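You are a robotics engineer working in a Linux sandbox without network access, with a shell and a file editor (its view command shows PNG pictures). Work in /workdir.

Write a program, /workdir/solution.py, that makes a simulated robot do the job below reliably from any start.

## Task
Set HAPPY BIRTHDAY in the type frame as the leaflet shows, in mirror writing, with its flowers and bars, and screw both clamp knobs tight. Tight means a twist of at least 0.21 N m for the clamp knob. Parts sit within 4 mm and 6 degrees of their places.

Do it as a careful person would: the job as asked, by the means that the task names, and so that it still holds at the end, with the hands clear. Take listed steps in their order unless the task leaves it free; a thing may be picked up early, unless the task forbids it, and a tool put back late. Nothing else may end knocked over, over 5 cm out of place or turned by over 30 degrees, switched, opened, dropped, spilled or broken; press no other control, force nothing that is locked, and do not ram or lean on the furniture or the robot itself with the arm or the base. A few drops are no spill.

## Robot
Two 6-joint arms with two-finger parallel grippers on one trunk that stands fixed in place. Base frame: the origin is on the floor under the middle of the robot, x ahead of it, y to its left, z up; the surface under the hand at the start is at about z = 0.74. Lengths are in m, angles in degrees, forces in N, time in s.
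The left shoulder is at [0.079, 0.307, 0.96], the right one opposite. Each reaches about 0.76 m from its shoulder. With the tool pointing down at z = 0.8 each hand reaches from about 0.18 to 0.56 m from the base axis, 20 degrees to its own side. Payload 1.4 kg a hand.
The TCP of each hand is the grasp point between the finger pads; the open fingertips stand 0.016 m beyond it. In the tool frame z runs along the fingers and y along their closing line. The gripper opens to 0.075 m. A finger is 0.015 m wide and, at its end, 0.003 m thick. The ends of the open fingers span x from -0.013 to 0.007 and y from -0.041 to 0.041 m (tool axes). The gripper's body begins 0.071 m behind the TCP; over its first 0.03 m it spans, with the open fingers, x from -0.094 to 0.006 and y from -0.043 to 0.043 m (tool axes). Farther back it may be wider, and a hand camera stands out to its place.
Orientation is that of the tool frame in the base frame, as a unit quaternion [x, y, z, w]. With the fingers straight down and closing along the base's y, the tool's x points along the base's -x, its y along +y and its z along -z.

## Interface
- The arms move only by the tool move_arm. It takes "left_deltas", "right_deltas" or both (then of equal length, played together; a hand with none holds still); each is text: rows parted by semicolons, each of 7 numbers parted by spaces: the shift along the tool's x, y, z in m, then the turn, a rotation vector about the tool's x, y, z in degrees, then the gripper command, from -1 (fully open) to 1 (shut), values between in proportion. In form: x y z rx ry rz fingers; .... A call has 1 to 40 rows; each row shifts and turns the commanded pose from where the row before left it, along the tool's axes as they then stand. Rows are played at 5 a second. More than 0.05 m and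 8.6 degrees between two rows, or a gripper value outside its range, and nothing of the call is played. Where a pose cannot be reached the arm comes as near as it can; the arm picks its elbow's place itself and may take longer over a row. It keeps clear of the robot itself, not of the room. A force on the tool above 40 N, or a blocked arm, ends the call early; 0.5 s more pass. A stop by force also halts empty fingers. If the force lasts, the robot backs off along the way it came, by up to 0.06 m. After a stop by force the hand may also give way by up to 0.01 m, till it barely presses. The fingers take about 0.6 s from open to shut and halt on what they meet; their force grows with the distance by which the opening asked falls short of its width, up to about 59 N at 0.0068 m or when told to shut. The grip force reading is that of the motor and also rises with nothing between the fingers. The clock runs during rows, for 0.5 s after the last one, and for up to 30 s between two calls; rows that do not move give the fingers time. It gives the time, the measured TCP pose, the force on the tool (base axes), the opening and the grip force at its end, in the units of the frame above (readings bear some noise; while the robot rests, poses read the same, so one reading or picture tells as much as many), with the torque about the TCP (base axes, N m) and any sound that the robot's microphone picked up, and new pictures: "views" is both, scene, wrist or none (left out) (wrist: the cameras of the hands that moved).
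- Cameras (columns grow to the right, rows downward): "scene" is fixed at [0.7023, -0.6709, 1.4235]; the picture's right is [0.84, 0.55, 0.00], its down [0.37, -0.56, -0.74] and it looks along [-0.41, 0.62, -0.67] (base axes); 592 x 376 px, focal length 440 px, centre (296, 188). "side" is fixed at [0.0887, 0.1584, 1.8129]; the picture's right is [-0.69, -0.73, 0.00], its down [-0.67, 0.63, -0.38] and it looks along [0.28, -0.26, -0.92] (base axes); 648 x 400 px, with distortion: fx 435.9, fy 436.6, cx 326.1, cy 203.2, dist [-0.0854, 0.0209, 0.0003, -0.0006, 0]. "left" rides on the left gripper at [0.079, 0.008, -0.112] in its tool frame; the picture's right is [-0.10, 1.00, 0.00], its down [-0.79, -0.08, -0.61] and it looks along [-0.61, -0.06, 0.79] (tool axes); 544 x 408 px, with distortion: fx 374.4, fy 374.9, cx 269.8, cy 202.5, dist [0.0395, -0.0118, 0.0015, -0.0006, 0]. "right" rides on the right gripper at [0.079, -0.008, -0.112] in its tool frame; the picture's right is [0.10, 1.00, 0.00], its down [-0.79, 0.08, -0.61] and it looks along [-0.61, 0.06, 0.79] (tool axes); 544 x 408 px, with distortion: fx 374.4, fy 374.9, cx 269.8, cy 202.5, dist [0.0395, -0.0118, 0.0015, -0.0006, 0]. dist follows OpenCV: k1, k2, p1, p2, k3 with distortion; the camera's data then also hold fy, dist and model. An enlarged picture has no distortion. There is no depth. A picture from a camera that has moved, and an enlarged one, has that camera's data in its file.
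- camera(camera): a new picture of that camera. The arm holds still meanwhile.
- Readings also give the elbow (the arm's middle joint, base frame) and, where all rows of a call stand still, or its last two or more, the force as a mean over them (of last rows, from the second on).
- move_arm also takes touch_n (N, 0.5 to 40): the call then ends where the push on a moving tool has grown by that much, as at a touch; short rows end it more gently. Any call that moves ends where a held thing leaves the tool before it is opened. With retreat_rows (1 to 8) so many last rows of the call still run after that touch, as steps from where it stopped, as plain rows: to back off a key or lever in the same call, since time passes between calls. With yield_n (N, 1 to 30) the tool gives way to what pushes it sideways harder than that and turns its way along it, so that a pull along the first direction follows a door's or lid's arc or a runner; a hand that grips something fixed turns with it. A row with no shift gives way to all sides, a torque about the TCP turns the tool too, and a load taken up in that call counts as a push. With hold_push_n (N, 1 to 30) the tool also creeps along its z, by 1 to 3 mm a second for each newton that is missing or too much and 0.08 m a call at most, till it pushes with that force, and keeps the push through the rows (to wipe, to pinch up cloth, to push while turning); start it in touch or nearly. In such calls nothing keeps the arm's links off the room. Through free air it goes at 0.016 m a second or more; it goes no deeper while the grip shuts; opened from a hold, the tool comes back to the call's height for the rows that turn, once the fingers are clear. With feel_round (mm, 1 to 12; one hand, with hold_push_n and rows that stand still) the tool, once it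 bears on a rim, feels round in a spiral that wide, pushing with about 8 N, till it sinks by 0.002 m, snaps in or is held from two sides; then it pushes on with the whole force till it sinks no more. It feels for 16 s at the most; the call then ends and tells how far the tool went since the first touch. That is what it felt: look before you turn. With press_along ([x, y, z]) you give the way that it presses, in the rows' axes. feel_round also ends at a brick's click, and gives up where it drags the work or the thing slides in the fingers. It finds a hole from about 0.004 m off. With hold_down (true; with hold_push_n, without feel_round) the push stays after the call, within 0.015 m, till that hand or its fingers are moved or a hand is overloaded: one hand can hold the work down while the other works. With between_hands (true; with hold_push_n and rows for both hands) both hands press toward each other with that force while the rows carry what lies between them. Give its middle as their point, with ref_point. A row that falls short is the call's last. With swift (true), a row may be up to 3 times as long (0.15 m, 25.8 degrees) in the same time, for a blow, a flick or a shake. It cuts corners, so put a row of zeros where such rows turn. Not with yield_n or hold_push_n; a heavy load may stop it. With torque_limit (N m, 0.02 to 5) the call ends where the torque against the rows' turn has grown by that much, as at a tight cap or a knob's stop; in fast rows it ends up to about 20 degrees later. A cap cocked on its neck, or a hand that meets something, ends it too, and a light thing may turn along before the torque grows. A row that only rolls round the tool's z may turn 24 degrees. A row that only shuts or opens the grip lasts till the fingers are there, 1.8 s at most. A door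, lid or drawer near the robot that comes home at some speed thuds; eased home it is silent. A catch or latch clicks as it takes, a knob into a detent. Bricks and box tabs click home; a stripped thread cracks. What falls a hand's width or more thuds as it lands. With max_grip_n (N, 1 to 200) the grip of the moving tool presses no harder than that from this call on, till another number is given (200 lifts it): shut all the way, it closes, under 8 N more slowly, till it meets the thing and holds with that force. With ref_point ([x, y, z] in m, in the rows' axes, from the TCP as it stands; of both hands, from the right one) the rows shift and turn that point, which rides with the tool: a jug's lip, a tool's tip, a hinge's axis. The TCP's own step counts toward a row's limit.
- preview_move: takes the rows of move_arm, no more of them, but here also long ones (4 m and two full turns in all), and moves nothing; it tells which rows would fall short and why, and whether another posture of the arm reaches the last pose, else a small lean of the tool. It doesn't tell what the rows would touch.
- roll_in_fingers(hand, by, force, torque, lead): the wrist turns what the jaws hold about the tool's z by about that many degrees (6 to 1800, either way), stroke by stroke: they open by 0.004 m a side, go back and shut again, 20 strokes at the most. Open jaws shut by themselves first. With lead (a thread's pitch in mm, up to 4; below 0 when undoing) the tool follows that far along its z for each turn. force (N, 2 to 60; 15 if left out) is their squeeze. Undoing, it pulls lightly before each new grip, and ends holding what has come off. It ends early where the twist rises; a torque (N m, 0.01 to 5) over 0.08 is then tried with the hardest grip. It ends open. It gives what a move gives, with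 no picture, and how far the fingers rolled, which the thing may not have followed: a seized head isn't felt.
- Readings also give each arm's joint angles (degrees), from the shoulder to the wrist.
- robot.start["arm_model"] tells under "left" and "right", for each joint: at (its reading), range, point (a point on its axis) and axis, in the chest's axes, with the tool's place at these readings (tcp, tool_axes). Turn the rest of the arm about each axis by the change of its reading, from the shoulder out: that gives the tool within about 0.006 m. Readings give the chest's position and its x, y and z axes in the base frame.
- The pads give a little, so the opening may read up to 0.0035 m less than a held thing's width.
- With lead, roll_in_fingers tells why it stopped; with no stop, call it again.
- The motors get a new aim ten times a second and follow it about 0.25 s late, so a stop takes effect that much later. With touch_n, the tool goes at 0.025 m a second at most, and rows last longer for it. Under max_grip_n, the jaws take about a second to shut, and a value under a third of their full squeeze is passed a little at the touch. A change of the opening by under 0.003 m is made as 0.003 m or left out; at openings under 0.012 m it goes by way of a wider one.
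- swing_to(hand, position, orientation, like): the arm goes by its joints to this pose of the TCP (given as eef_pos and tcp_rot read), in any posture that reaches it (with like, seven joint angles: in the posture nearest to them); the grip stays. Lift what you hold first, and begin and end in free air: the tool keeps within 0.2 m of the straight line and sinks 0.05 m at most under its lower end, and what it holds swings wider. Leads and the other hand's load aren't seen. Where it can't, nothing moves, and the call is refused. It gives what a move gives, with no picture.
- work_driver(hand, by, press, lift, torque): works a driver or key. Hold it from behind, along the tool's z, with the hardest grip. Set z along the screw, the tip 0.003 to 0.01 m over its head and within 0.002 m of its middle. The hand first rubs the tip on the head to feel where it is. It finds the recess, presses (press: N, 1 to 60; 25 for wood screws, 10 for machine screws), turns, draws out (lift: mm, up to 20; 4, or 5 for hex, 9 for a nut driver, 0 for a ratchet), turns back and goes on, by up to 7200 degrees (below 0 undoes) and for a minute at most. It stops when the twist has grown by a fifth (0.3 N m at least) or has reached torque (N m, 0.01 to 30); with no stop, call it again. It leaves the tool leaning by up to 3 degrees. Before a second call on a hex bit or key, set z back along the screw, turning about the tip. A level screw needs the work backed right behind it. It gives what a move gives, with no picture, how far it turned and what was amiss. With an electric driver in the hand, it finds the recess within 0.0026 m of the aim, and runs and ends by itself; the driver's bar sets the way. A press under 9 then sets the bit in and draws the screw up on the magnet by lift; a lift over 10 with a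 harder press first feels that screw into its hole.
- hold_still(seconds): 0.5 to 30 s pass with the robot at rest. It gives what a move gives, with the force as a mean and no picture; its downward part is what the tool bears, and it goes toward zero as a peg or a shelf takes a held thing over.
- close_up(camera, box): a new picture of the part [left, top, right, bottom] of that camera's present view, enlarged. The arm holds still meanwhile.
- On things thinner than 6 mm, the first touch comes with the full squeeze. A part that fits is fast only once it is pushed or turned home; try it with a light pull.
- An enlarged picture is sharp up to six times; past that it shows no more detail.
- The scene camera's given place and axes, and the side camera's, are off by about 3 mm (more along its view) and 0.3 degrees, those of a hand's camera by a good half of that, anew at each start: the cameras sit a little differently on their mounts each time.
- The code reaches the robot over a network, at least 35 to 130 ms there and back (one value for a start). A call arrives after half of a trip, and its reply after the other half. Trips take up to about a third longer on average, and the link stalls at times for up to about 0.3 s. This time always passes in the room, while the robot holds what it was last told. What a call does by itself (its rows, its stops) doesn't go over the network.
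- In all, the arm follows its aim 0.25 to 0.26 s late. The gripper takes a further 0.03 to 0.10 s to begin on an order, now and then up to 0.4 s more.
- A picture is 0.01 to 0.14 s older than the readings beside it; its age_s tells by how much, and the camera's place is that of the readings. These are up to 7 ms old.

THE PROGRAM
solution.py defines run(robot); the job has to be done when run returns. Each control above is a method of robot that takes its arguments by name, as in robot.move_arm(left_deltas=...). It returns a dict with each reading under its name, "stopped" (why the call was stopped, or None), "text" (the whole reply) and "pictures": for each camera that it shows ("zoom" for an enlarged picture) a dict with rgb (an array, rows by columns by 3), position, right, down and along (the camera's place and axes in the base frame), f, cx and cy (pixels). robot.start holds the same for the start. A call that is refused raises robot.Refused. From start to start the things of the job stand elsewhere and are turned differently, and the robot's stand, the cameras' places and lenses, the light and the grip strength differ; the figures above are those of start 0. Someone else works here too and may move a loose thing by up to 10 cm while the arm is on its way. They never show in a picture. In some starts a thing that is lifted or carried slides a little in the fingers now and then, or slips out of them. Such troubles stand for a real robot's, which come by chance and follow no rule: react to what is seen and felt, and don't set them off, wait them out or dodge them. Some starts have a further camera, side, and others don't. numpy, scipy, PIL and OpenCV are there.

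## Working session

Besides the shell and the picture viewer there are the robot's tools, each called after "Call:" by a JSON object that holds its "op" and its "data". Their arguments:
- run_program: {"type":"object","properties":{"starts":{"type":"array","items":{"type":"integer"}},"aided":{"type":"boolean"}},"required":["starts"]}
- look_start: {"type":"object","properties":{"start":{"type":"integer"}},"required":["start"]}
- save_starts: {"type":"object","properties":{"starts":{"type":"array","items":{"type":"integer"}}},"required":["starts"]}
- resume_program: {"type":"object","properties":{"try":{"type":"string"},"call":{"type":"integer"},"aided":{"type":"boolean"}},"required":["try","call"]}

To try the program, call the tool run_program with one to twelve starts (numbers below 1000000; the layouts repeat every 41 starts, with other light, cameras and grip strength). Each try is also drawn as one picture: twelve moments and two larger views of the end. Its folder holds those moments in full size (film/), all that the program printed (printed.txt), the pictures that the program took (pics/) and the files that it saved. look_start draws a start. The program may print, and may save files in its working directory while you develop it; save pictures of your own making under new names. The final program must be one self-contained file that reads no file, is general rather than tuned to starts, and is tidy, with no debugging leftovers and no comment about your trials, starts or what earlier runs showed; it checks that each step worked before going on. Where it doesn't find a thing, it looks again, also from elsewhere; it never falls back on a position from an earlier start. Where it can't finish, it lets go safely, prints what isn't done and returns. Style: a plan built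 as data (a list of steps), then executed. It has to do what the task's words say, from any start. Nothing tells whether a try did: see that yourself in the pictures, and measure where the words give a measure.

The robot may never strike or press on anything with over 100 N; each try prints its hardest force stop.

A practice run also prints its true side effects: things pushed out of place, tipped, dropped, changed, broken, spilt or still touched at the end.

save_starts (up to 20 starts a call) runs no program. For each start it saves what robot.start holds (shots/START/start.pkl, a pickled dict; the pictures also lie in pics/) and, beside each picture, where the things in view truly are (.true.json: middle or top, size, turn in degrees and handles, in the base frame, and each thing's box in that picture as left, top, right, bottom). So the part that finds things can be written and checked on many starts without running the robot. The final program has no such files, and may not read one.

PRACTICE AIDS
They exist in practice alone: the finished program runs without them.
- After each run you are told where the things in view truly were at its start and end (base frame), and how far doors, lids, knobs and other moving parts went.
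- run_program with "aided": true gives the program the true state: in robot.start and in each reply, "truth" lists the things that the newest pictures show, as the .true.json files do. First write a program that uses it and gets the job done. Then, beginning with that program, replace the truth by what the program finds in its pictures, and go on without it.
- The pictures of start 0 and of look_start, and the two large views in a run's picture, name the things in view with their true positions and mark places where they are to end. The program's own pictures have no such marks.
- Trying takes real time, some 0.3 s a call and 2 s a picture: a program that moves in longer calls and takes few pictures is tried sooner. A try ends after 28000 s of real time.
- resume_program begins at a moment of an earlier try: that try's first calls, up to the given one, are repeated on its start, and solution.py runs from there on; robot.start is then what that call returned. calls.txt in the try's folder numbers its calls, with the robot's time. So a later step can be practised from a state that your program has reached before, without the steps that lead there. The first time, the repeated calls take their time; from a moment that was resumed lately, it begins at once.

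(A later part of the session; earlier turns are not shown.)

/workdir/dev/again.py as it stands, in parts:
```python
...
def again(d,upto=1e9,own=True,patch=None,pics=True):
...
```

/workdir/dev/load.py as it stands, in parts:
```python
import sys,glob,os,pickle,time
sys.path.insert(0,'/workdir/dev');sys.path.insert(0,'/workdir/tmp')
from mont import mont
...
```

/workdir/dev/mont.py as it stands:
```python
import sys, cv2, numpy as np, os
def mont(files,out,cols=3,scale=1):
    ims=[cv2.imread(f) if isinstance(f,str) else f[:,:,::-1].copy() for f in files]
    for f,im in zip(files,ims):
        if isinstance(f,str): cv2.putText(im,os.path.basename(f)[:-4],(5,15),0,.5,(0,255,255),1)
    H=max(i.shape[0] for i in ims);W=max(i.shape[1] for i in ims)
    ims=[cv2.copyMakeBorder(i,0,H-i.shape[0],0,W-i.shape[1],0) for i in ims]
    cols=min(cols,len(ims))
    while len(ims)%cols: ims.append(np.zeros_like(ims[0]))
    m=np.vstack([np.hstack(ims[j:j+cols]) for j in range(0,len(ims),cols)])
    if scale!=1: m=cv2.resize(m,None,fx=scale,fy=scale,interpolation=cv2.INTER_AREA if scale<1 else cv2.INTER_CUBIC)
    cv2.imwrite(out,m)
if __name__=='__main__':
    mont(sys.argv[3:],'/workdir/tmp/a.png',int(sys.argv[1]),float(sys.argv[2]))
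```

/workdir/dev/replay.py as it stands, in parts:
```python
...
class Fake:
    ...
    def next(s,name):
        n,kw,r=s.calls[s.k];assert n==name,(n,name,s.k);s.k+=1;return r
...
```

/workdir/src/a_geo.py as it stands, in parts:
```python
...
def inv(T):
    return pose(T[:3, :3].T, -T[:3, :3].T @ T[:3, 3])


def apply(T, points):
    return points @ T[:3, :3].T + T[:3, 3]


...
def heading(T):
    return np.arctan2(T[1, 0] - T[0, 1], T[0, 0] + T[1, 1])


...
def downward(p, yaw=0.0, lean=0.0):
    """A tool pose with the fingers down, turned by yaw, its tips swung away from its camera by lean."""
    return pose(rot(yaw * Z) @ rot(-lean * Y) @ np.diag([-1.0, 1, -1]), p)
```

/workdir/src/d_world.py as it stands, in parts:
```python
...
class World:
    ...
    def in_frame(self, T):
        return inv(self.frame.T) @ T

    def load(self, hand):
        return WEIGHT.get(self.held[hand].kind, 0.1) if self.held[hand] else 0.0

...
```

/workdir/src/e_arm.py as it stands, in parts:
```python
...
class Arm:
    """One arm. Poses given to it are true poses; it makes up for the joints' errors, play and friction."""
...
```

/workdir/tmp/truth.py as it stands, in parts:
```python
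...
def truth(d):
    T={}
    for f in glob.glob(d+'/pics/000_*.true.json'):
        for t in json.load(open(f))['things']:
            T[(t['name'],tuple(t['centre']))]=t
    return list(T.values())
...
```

```bash
cd /workdir && ls runs/016_start1 | grep -v '^o0' | head; cat runs/016_start1/printed.txt | head -20; grep -nE "probe" runs/016_start1/out.txt runs/016_start4/out.txt | cut -c1-160 | tail -60
```

```text
calls.txt
film
film.png
log.pkl
out.txt
pics
printed.txt
solution.py
The type is set and both knobs are tight.
1296 s
runs/016_start1/out.txt:95: 399  1034 probe 50 50.3 [-0.01, 0.06, 0.15] 0.0265 []
runs/016_start1/out.txt:96: 400  1036 probe 47 46.2 [0.0, 0.05, 0.06] 0.0262 []
runs/016_start1/out.txt:97: 401  1038 probe 44 42.9 [-0.05, 0.03, -0.06] 0.0255 []
runs/016_start1/out.txt:98: 402  1040 probe 41 40.7 [-0.08, -0.15, 0.14] 0.0253 []
runs/016_start1/out.txt:99: 403  1042 probe 38 38.8 [-0.11, -0.16, 0.34] 0.0252 []
runs/016_start1/out.txt:100: 404  1043 probe 35 37.2 [0.0, -0.01, 0.49] 0.0252 []
runs/016_start1/out.txt:101: 405  1045 probe 32 35.0 [0.05, 0.01, 0.63] 0.0252 []
runs/016_start1/out.txt:102: 406  1047 probe 29 32.4 [0.1, 0.05, 0.71] 0.0253 []
runs/016_start1/out.txt:103: 407  1049 probe 26 29.4 [-0.01, -0.04, 0.69] 0.0257 []
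runs/016_start1/out.txt:104: 408  1051 probe 23 26.3 [-0.04, 0.0, 0.65] 0.026 []
runs/016_start1/out.txt:105: 409  1053 probe 20 23.2 [0.01, 0.05, 0.58] 0.0262 []
runs/016_start1/out.txt:106: 410  1054 probe 17 19.7 [0.03, 0.03, 0.46] 0.0262 []
runs/016_start1/out.txt:108: 411  1057 TROUBLE probe the left arm was stopped in row 6 (left hand): the held thing left the tool; the commanded pose is now the 
runs/016_start1/out.txt:109: 424  1074 probe 53 52.2 [0.1, -0.06, 0.05] 0.0 []
runs/016_start1/out.txt:110: 425  1076 probe 50 49.6 [0.1, 0.01, 0.05] 0.0 []
runs/016_start1/out.txt:111: 426  1078 probe 47 46.3 [0.12, -0.04, 0.05] 0.0 []
runs/016_start1/out.txt:112: 427  1080 probe 44 43.2 [0.18, -0.01, 0.04] 0.0 []
runs/016_start1/out.txt:113: 428  1082 probe 41 40.3 [0.07, -0.03, 0.03] 0.0 []
runs/016_start1/out.txt:114: 429  1084 probe 38 37.2 [0.04, -0.05, 0.05] 0.0 []
runs/016_start1/out.txt:115: 430  1085 probe 35 34.3 [0.07, -0.04, 0.09] 0.0 []
runs/016_start1/out.txt:116: 431  1087 probe 32 31.4 [0.09, -0.01, 0.07] 0.0 []
runs/016_start1/out.txt:117: 432  1089 probe 29 28.5 [0.14, -0.03, 0.03] 0.0 []
runs/016_start1/out.txt:118: 433  1091 probe 26 24.9 [0.1, -0.03, 0.05] 0.0 []
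runs/016_start1/out.txt:119: 434  1093 probe 23 22.1 [0.11, -0.04, 0.06] 0.0 []
runs/016_start1/out.txt:120: 435  1095 probe 20 19.3 [0.1, -0.03, 0.06] 0.0 []
runs/016_start1/out.txt:121: 436  1096 probe 17 16.1 [0.06, -0.04, 0.08] 0.0 []
runs/016_start1/out.txt:122: 437  1098 probe 14 13.2 [0.08, -0.03, 0.06] 0.0 []
runs/016_start1/out.txt:166: 602  1554 == probe
runs/016_start1/out.txt:167: 612  1567 probe 74 71.4 [0.0, 0.19, -0.26] 0.0247 []
runs/016_start1/out.txt:168: 613  1569 probe 76 72.9 [-0.01, 0.17, -0.35] 0.0247 []
runs/016_start1/out.txt:169: 614  1570 probe 78 75.0 [0.04, 0.08, -0.32] 0.0247 []
runs/016_start1/out.txt:170: 615  1572 probe 80 76.8 [-0.01, 0.0, -0.33] 0.0247 []
runs/016_start1/out.txt:171: 616  1574 probe 82 78.7 [-0.05, -0.09, -0.34] 0.0247 []
runs/016_start1/out.txt:172: 617  1576 probe 84 81.1 [0.04, -0.02, -0.3] 0.0247 []
runs/016_start1/out.txt:173: 618  1578 probe 86 83.3 [-0.02, -0.16, -0.29] 0.0247 []
runs/016_start1/out.txt:174: 619  1580 probe 88 85.5 [-0.03, -0.05, -0.23] 0.0247 []
runs/016_start4/out.txt:192: 601  1419 == probe
runs/016_start4/out.txt:193: 611  1432 probe 113 113.6 [-0.02, 0.24, 0.39] 0.0262 []
runs/016_start4/out.txt:194: 612  1434 probe 110 111.7 [-0.01, 0.09, 0.7] 0.0262 []
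runs/016_start4/out.txt:195: 613  1436 probe 107 108.2 [0.01, 0.08, 0.62] 0.0266 []
runs/016_start4/out.txt:196: 614  1438 probe 104 104.9 [-0.02, 0.03, 0.64] 0.0266 []
runs/016_start4/out.txt:197: 615  1440 probe 101 101.7 [-0.02, 0.11, 0.46] 0.0269 []
runs/016_start4/out.txt:198: 616  1442 probe 98 98.2 [-0.02, 0.06, 0.39] 0.0269 []
runs/016_start4/out.txt:199: 617  1443 probe 95 94.8 [-0.01, 0.07, 0.34] 0.0266 []
runs/016_start4/out.txt:200: 618  1445 probe 92 91.1 [0.03, 0.1, 0.2] 0.0266 []
runs/016_start4/out.txt:201: 619  1447 probe 89 87.3 [-0.06, 0.17, 0.09] 0.0259 []
runs/016_start4/out.txt:202: 620  1449 probe 86 84.2 [0.03, 0.01, 0.01] 0.0255 []
runs/016_start4/out.txt:203: 621  1451 probe 83 81.7 [-0.01, -0.01, 0.13] 0.0252 []
runs/016_start4/out.txt:204: 622  1452 probe 80 79.5 [0.07, -0.05, 0.28] 0.0252 []
runs/016_start4/out.txt:205: 623  1454 probe 77 77.6 [-0.01, 0.04, 0.47] 0.0248 []
runs/016_start4/out.txt:206: 624  1456 probe 74 75.4 [-0.04, 0.14, 0.58] 0.0252 []
runs/016_start4/out.txt:268: 856  1937 == probe
runs/016_start4/out.txt:269: 863  1946 probe 90 87.8 [0.0, -0.3, -0.36] 0.0245 []
runs/016_start4/out.txt:270: 864  1948 probe 92 90.3 [-0.06, -0.24, -0.36] 0.0245 []
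runs/016_start4/out.txt:271: 865  1949 probe 94 91.5 [-0.05, 0.03, -0.34] 0.0245 []
runs/016_start4/out.txt:272: 866  1951 probe 96 93.9 [-0.12, -0.04, -0.39] 0.0245 []
runs/016_start4/out.txt:273: 867  1953 probe 98 96.1 [0.01, -0.19, -0.28] 0.0245 []
runs/016_start4/out.txt:274: 868  1955 probe 100 97.6 [-0.05, 0.06, -0.31] 0.0245 []
runs/016_start4/out.txt:275: 869  1957 probe 102 99.9 [-0.16, 0.05, -0.3] 0.0245 []
runs/016_start4/out.txt:276: 870  1958 probe 104 101.6 [-0.12, 0.1, -0.27] 0.0245 []
```

```bash
cd /workdir && cat > tmp/lg.py <<'E'
import pickle,sys
d=sys.argv[1];a,b=int(sys.argv[2]),int(sys.argv[3])
f=open(d+'/log.pkl','rb');pickle.load(f);n=0
while n<b:
    try: name,kw,r=pickle.load(f)
    except EOFError: break
    n+=1
    if n>=a:
        h=next((k[:-7] for k in kw if k.endswith('_deltas')),kw.get('hand',kw.get('camera')))
        rows=kw.get(str(h)+'_deltas','')
        print(n,name,h,rows.count(';')+1,rows[-10:],{k:v for k,v in kw.items() if not k.endswith('deltas') and k not in('position','orientation','like')},*[r.get(k) for k in ('clock',h+'_grip_width',h+'_grip_force',h+'_contact_force',h+'_ft_torque','stopped')])
E
python3 tmp/lg.py runs/016_start4 346 364; python3 - <<'E'
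import pickle,re,collections
c=collections.Counter()
for d in ('016_start1','016_start4'):
    f=open('/workdir/runs/%s/log.pkl'%d,'rb');pickle.load(f)
    while 1:
        try: name,kw,r=pickle.load(f)
        except EOFError: break
        for l in r.get('text','').split('\n'):
            c[re.sub(r'[-\d.]+','#',l)[:90]]+=1
        last=r
for k,v in c.most_common(50): print(v,k)
print(last.keys())
E
```

```text
346 move_arm right 1  1.0000000 {'max_grip_n': 35} 766.8 0.0248 30.8 [2.1, 0.6, 0.8] [-0.01, 0.04, 0.02] None
347 move_arm right 34  1.0000000 {'torque_limit': 0.12} 774.2 0.0248 29.8 [-5.8, -2.1, 0.1] [-0.03, -0.07, 0.14] None
348 move_arm right 1  0.0133333 {} 775.2 0.0367 0.2 [-6.6, -2.1, 0.8] [-0.03, -0.05, -0.01] None
349 move_arm right 35  0.0133333 {} 782.9 0.0367 0.0 [-3.8, -1.7, 0.8] [0.05, -0.02, -0.02] None
350 move_arm right 3  0.0133333 {} 784.1 0.0367 0.0 [-4.4, -2.3, 0.2] [0.06, -0.05, 0.04] None
351 move_arm right 4  0.0133333 {} 785.6 0.0367 0.1 [1.3, 0.3, 1.3] [-0.06, 0.05, -0.03] None
352 move_arm right 4  0.0133333 {} 787.1 0.0367 0.0 [1.0, 1.2, 1.4] [-0.02, -0.01, -0.02] None
353 move_arm right 4  0.0133333 {} 788.5 0.0367 0.1 [-1.0, -0.1, 0.3] [0.0, -0.02, -0.02] None
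354 move_arm right 1  1.0000000 {'max_grip_n': 35} 789.7 0.0248 30.4 [-1.2, 0.0, 1.9] [-0.04, 0.09, 0.06] None
355 move_arm right 34  1.0000000 {'torque_limit': 0.12} 797.2 0.0248 30.3 [-3.5, -1.7, 2.1] [-0.06, -0.02, 0.17] None
356 move_arm right 1  0.0133333 {} 798.2 0.0367 0.1 [-4.3, -1.5, 0.9] [0.0, -0.04, 0.02] None
357 move_arm right 35  0.0133333 {} 805.8 0.0367 0.1 [-4.9, -2.3, 0.8] [0.03, 0.01, -0.04] None
358 camera right 1  {'camera': 'right'} None None None None None None
359 move_arm right 4  0.0133333 {} 807.7 0.0367 0.0 [-2.5, -0.8, 0.2] [0.0, -0.07, 0.06] None
360 move_arm right 4  0.0133333 {} 809.1 0.0367 0.0 [0.7, 0.8, 0.5] [-0.05, 0.04, -0.03] None
361 move_arm right 4  0.0133333 {} 810.5 0.0367 0.1 [0.6, 1.2, 0.5] [-0.06, 0.01, -0.04] None
362 move_arm right 4  0.0133333 {} 812.0 0.0367 0.1 [1.1, 0.5, 0.0] [0.02, -0.01, -0.02] None
363 move_arm right 1  1.0000000 {'max_grip_n': 35} 813.8 0.0 4.0 [-1.4, -1.0, 1.3] [-0.05, 0.0, -0.01] None
364 swing_to right 1  {'hand': 'right'} 814.6 0.0 4.4 [-0.9, -0.1, -0.2] [-0.01, -0.02, 0.02] None
1283 clock: #
1283 left_eef_pos: [#, #, #]
1283 left_tcp_rot: [#, #, #, #]
1283 left_contact_force: [#, #, #]
1283 left_ft_torque: [#, #, #]
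1283 left_grip_width: #
1283 left_grip_force: #
1283 left_joint angles: [#, #, #, #, #, #, #]
1283 left_elbow: [#, #, #]
1283 right_eef_pos: [#, #, #]
1283 right_tcp_rot: [#, #, #, #]
1283 right_contact_force: [#, #, #]
1283 right_ft_torque: [#, #, #]
1283 right_grip_width: #
1283 right_grip_force: #
1283 right_joint angles: [#, #, #, #, #, #, #]
1283 right_elbow: [#, #, #]
1283 chest position: [#, #, #]
1283 chest axes: [[#, #, #], [#, #, #], [#, #, #]]
681 right joints allow a turn about the tool's z of: [#, #]
583 left joints allow a turn about the tool's z of: [#, #]
567 left_mean force: [#, #, #]
567 right_mean force: [#, #, #]
212 taken
13 stopped in row # (right hand): the torque grew by the amount asked; the commanded pose is 
8 stopped in row # (left hand): the torque grew by the amount asked; the commanded pose is n
2 stopped in row # (right hand): the held thing left the tool; the commanded pose is now the
1 stopped in row # (left hand): the held thing left the tool; the commanded pose is now the 
dict_keys(['stopped', 'text', 'clock', 'left_eef_pos', 'left_tcp_rot', 'left_contact_force', 'left_mean force', 'left_ft_torque', 'left_grip_width', 'left_grip_force', 'left_joint angles', 'left_elbow', 'right_eef_pos', 'right_tcp_rot', 'right_contact_force', 'right_mean force', 'right_ft_torque', 'right_grip_width', 'right_grip_force', 'right_joint angles', 'right_elbow', "right joints allow a turn about the tool's z of", 'chest position', 'chest axes', 'pictures'])
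```

```bash
cd /workdir && ls runs/016_start4/o03[3-7]*; python3 dev/mont.py 2 0.7 runs/016_start4/o033*.jpg runs/016_start4/o0358.jpg runs/016_start4/o036*.jpg
```

```text
runs/016_start4/o0333.jpg
runs/016_start4/o0358.jpg
runs/016_start4/o0367.jpg
runs/016_start4/o0369.jpg
runs/016_start4/o0374.jpg
```

View /workdir/tmp/a.png

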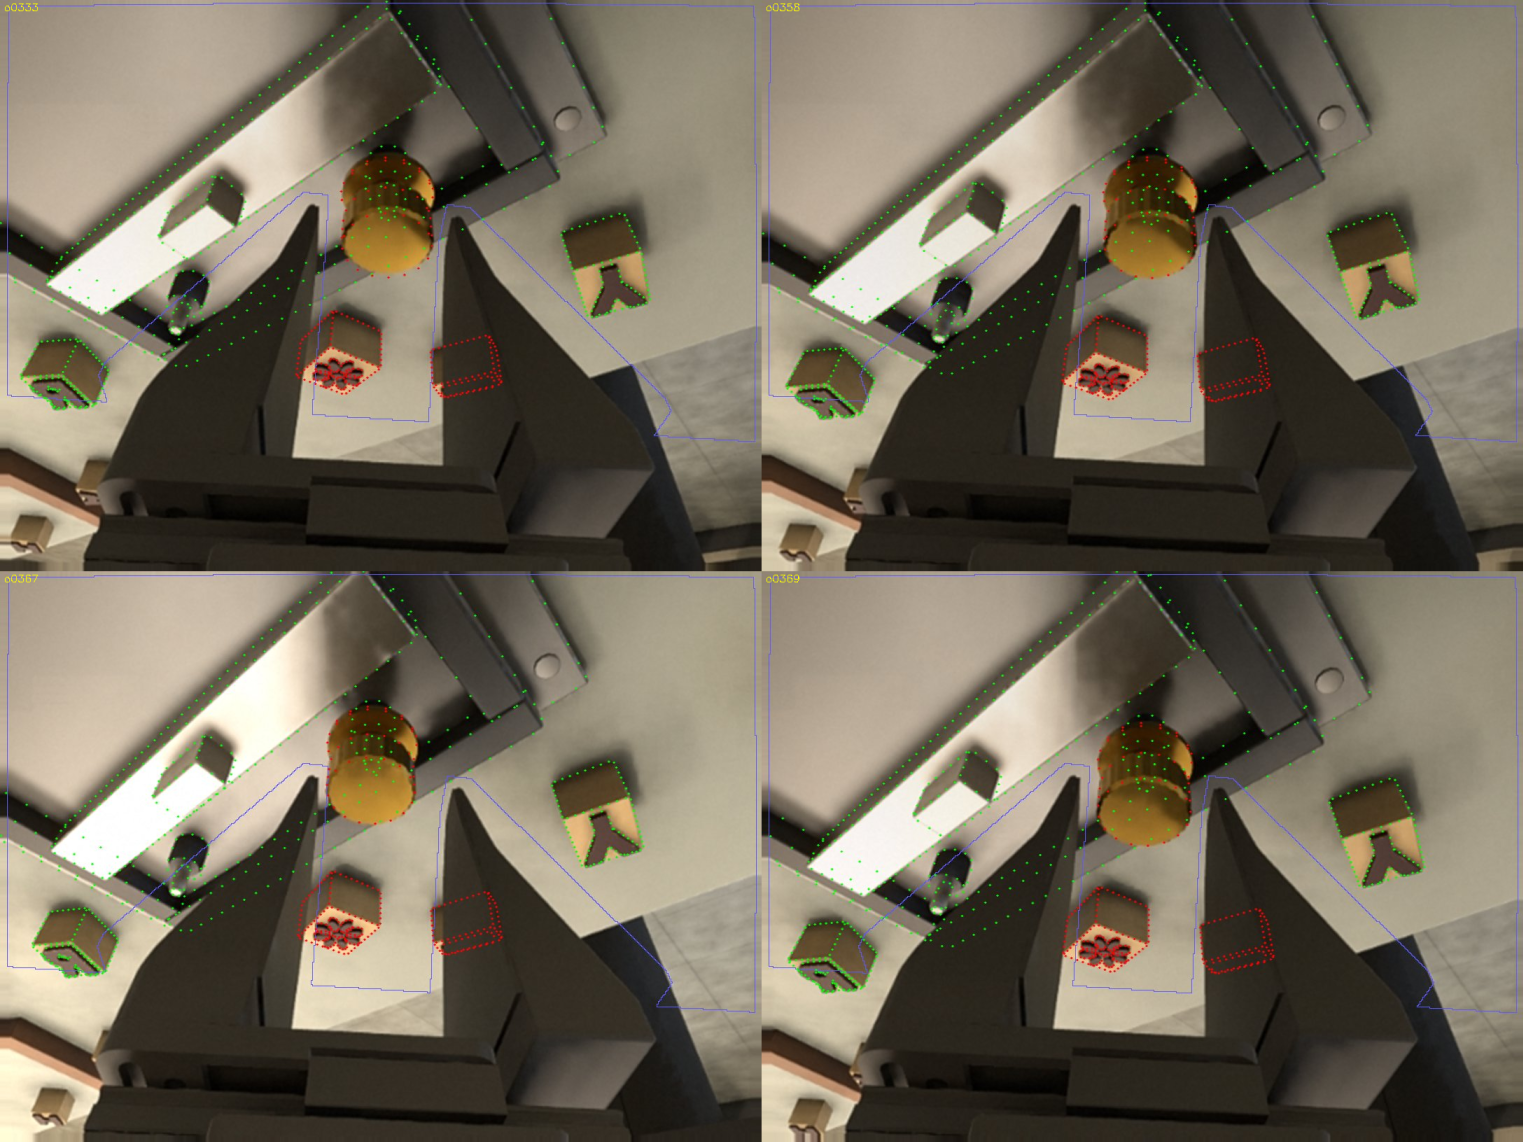

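```bash
cd /workdir && cat > tmp/k3.py <<'E'
import sys;sys.path.insert(0,'/workdir/dev')
from again import *
import numpy as np
def patch(S):
    send=S.Arm.send
    def s2(self,*a,**k):
        try: return send(self,*a,**k)
        finally:
            if self.robot.n>325:
                T=self.world.in_frame(self.tool)
                print(self.robot.n,(S.apply(T,S.TIP)*1e3).round(1),T[:3,2].round(2),round(S.heading(T@S.inv(S.downward(np.zeros(3))))/S.DEG),self.width)
    S.Arm.send=s2
S,job=again('runs/016_start4',upto=372,patch=patch,pics=False)
E
time python3 tmp/k3.py
```

```text
326 [-52.2 -53.2  37.2] [-0.13  0.12 -0.98] 138 0.0367
327 [-52.  -49.4  40.2] [-0.13  0.12 -0.98] 138 0.0367
328 [-54.6 -49.   38. ] [-0.14  0.12 -0.98] 139 0.0367
329 [-55.1 -49.1  38. ] [-0.15  0.12 -0.98] 139 0.0248
330 [-57.6 -47.3  36. ] [-0.01 -0.17 -0.99] -87 0.0248
331 [-55.3 -47.6  37.7] [-0.   -0.17 -0.99] -89 0.0367
332 [-52.2 -53.1  38.2] [-0.13  0.12 -0.98] 138 0.0367
334 [-53.6 -49.5  38.4] [-0.14  0.12 -0.98] 139 0.0367
335 [-53.5 -48.4  38.5] [-0.14  0.13 -0.98] 139 0.0367
336 [-53.8 -48.6  38.5] [-0.14  0.13 -0.98] 139 0.0367
337 [-53.7 -48.6  38.5] [-0.14  0.13 -0.98] 139 0.0367
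338 [-54.5 -49.1  38.7] [-0.15  0.12 -0.98] 139 0.0245
339 [-57.4 -48.6  36.7] [-0.01 -0.17 -0.99] -88 0.0248
340 [-55.2 -48.6  37.2] [-0.01 -0.17 -0.99] -89 0.0367
341 [-51.4 -53.3  37.4] [-0.13  0.11 -0.98] 138 0.0367
342 [-52.4 -50.2  37.7] [-0.14  0.12 -0.98] 139 0.0367
343 [-53.2 -48.3  37.6] [-0.14  0.13 -0.98] 139 0.0367
344 [-53.7 -48.7  37.2] [-0.14  0.13 -0.98] 139 0.0367
345 [-53.8 -48.9  37.5] [-0.14  0.13 -0.98] 139 0.0367
346 [-54.5 -49.4  37.6] [-0.14  0.12 -0.98] 138 0.0248
347 [-57.2 -46.4  36.6] [-0.01 -0.17 -0.99] -89 0.0248
348 [-55.4 -46.7  35. ] [-0.01 -0.17 -0.98] -90 0.0367
349 [-51.1 -52.9  35. ] [-0.13  0.11 -0.99] 137 0.0367
350 [-53.5 -50.4  42. ] [-0.14  0.11 -0.98] 137 0.0367
351 [-52.7 -48.6  43.6] [-0.14  0.12 -0.98] 137 0.0367
352 [-51.7 -48.3  42.4] [-0.13  0.12 -0.98] 137 0.0367
353 [-52.7 -48.8  40.5] [-0.13  0.12 -0.98] 137 0.0367
354 [-53.6 -49.5  40.5] [-0.14  0.12 -0.98] 137 0.0248
355 [-57.3 -46.1  37.1] [-0.01 -0.17 -0.99] -89 0.0248
356 [-56.  -46.7  36. ] [-0.01 -0.17 -0.98] -90 0.0367
357 [-52.8 -52.5  35.6] [-0.13  0.11 -0.98] 137 0.0367
359 [-53.3 -48.6  39.1] [-0.14  0.12 -0.98] 136 0.0367
360 [-51.4 -47.8  41.9] [-0.13  0.12 -0.98] 136 0.0367
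361 [-51.3 -47.9  42. ] [-0.13  0.12 -0.98] 136 0.0367
362 [-49.6 -47.2  45.2] [-0.13  0.13 -0.98] 136 0.0367
363 [-50.8 -48.6  42.9] [-0.13  0.12 -0.98] 136 0.0
365 [-50.5 -48.7  43.5] [-0.13  0.12 -0.98] 136 0.0
366 [-58.  -51.3  45.5] [-0.13  0.12 -0.98] 136 0.0371
368 [-56.1 -49.3  34. ] [-0.12  0.12 -0.99] 136 0.0371
370 [-56.  -49.7  34.2] [-0.12  0.12 -0.99] 136 0.0245
371 [-56.5 -50.7  33.3] [-0.12  0.12 -0.99] 133 0.0245
372 [-55.3 -49.6  33.5] [-0.12  0.12 -0.99] 134 0.0367
372 [-55.3 -49.6  33.5] [-0.12  0.12 -0.99] 134 0.0367
replay: upto
real	0m35.178s
user	0m48.924s
sys	0m0.776s
```

```bash
cd /workdir && cat tmp/truth.py | head -30; ls tmp | head -80; ls shots/0 shots/0/pics
```

```text
import json, glob, numpy as np
def truth(d):
    T={}
    for f in glob.glob(d+'/pics/000_*.true.json'):
        for t in json.load(open(f))['things']:
            T[(t['name'],tuple(t['centre']))]=t
    return list(T.values())
if __name__=='__main__':
    import collections, cv2
    A=collections.defaultdict(list)
    im=np.full((700,1300,3),255,np.uint8)
    def px(x,y): return (int(650-y*1000), int(700-x*1000))
    for i in range(20):
        T=truth(f'shots/{i}')
        print(i,len(T), end='; ')
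        for t in T:
            A[t['name']].append(t)
            x,y,_=t['centre']
            cv2.putText(im,t['name'].split()[1][0].upper() if 'letter' in t['name'] else t['name'][0]+t['name'][-1],px(x,y),0,0.45,(0,0,255) if 'letter' in t['name'] else (255,0,0),1)
    for v in np.arange(0,0.71,0.1): cv2.line(im,px(v,-.65),px(v,.65),(200,200,200)); 
    for v in np.arange(-.6,0.61,0.1): cv2.line(im,px(0,v),px(.7,v),(200,200,200))
    cv2.imwrite('tmp/dist.png',im)
    print()
    for k,v in A.items():
        c=np.array([t['centre'] for t in v])
        print(k,len(v),set(tuple(t['size']) for t in v),c.min(0),c.max(0),set(tuple(t['foot_top_z']) for t in v), set(kk for t in v for kk in t)-{'name','centre','size','yaw','tilt','foot_top_z','box'})
    for k in A:
        if 'block' not in k and 'spacing' not in k:
            for t in A[k][:25]: print(t)
a.png
again
b.png
ba_in.pkl
ba_state.pkl
built.py
clamp.png
d1.py
dist.png
f1.py
gl.pkl
k0.py
k1.py
k2.py
k3.py
knob.png
knob2.png
lf.py
lg.py
m0.png
m1.png
r1.py
r2.py
r3.py
rows.pkl
s1.py
sol_again.py
src_v1
t1.py
t2.py
t3.py
t4.py
t5.py
t6.py
t7.py
t8.py
t9.py
truth.py
v00.png
v01.png
v02.png
v03.png
v04.png
v05.png
v06.png
v07.png
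v08.png
v09.png
v1.py
v10.png
v11.png
v12.png
v13.png
v14.png
v17.png
v2.png
v2.py
views0.pkl
views15.pkl
shots/0:
pics
start.pkl

shots/0/pics:
000_left.json
000_left.png
000_left.true.json
000_right.json
000_right.png
000_right.true.json
000_scene.json
000_scene.png
000_scene.true.json
000_side.json
000_side.png
000_side.true.json
```

```bash
cd /workdir && cat > tmp/r4.py <<'E'
import sys;sys.path.insert(0,'/workdir/tmp')
from truth import *
for i in range(20):
    T=truth(f'shots/{i}');o=[]
    for t in T:
        x,y,_=t['centre'];r=min(np.hypot(x-.06,y-.3),np.hypot(x-.06,y+.3))
        o.append((round(r,3),t['name'].replace('letter ','').replace(' block',''),round(x,3),round(y,3)))
    fr=[x for x in o if 'frame' in x[1]]
    print(i,fr[0][2:] if fr else None,*[str(x).replace('np.float64','') for x in sorted(o)[::-1] if 'leaf' not in x[1]][:4],'minx',min(x[2] for x in o))
E
python3 tmp/r4.py
```

```text
0 None ((0.521), 'i type', 0.492, -0.008) ((0.501), 'p type', 0.561, -0.317) ((0.494), 'y type', 0.525, -0.133) ((0.485), 'a type', 0.508, 0.114) minx 0.173
1 None ((0.503), 'spacing bar', 0.561, 0.252) ((0.483), 'spacing bar', 0.501, 0.497) ((0.457), 'y type', 0.485, -0.133) ((0.435), 'p type', 0.49, -0.232) minx 0.241
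2 None ((0.578), 'p type', 0.589, -0.068) ((0.555), 'a type', 0.608, 0.39) ((0.493), 'y type', 0.506, -0.091) ((0.48), 'spacing bar', 0.516, 0.451) minx 0.249
3 None ((0.613), 'flower type', 0.607, -0.024) ((0.611), 'p type', 0.671, -0.305) ((0.597), 'a type', 0.592, 0.03) ((0.547), 'd type', 0.602, -0.373) minx 0.291
4 None ((0.707), 'y type', 0.706, -0.012) ((0.688), 'r type', 0.708, 0.068) ((0.581), 'spacing bar', 0.632, 0.201) ((0.506), 'flower type', 0.565, 0.324) minx 0.383
5 None ((0.538), 'a type', 0.539, -0.054) ((0.536), 'b type', 0.574, 0.148) ((0.465), 'spacing bar', 0.524, 0.27) ((0.426), 'flower type', 0.481, 0.233) minx 0.228
6 None ((0.574), 'flower type', 0.565, -0.027) ((0.537), 'y type', 0.556, 0.093) ((0.535), 'r type', 0.592, 0.36) ((0.447), 'spacing bar', 0.498, 0.21) minx 0.204
7 None ((0.585), 'flower type', 0.644, 0.328) ((0.564), 'spacing bar', 0.615, 0.403) ((0.528), 'p type', 0.588, -0.284) ((0.501), 'a type', 0.56, 0.27) minx 0.262
8 None ((0.584), 'r type', 0.565, 0.006) ((0.546), 'flower type', 0.545, -0.05) ((0.528), 'p type', 0.558, 0.126) ((0.526), 'd type', 0.584, -0.258) minx 0.208
9 None ((0.545), 'a type', 0.605, 0.306) ((0.539), 'y type', 0.559, 0.097) ((0.495), 'i type', 0.527, -0.136) ((0.49), 'd type', 0.549, -0.277) minx 0.229
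10 None ((0.718), 'r type', 0.719, -0.014) ((0.596), 'y type', 0.649, 0.389) ((0.56), 'spacing bar', 0.614, 0.22) ((0.537), 'a type', 0.582, 0.427) minx 0.381
11 None ((0.579), 'y type', 0.577, -0.039) ((0.516), 'a type', 0.572, 0.235) ((0.47), 'spacing bar', 0.484, 0.502) ((0.459), 'i type', 0.451, -0.06) minx 0.223
12 None ((0.649), 'a type', 0.709, 0.298) ((0.576), 'd type', 0.565, -0.022) ((0.549), 'p type', 0.567, 0.089) ((0.511), 'spacing bar', 0.564, 0.213) minx 0.239
13 None ((0.615), 'd type', 0.663, -0.178) ((0.593), 'y type', 0.576, -0.008) ((0.585), 'spacing bar', 0.6, 0.525) ((0.562), 'flower type', 0.596, 0.131) minx 0.278
14 None ((0.6), 'y type', 0.583, -0.005) ((0.567), 'a type', 0.58, -0.075) ((0.556), 'flower type', 0.608, -0.391) ((0.5), 'spacing bar', 0.542, 0.168) minx 0.223
15 None ((0.522), 'spacing bar', 0.547, 0.113) ((0.483), 'd type', 0.524, -0.167) ((0.431), 'i type', 0.491, -0.32) ((0.383), 'y type', 0.424, 0.182) minx 0.229
16 None ((0.591), 'y type', 0.612, -0.089) ((0.582), 'i type', 0.61, 0.111) ((0.546), 'd type', 0.59, -0.167) ((0.517), 'h type', 0.577, 0.282) minx 0.277
17 None ((0.631), 'd type', 0.656, -0.093) ((0.625), 'r type', 0.659, 0.121) ((0.604), 'h type', 0.66, -0.229) ((0.52), 'h type', 0.574, 0.219) minx 0.327
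18 None ((0.645), 'a type', 0.703, 0.352) ((0.55), 'b type', 0.598, 0.185) ((0.546), 'spacing bar', 0.595, 0.408) ((0.521), 't type', 0.52, -0.055) minx 0.276
19 None ((0.687), 'flower type', 0.747, -0.296) ((0.608), 'flower type', 0.632, 0.095) ((0.569), 'p type', 0.625, -0.365) ((0.566), 'b type', 0.593, -0.109) minx 0.284
```

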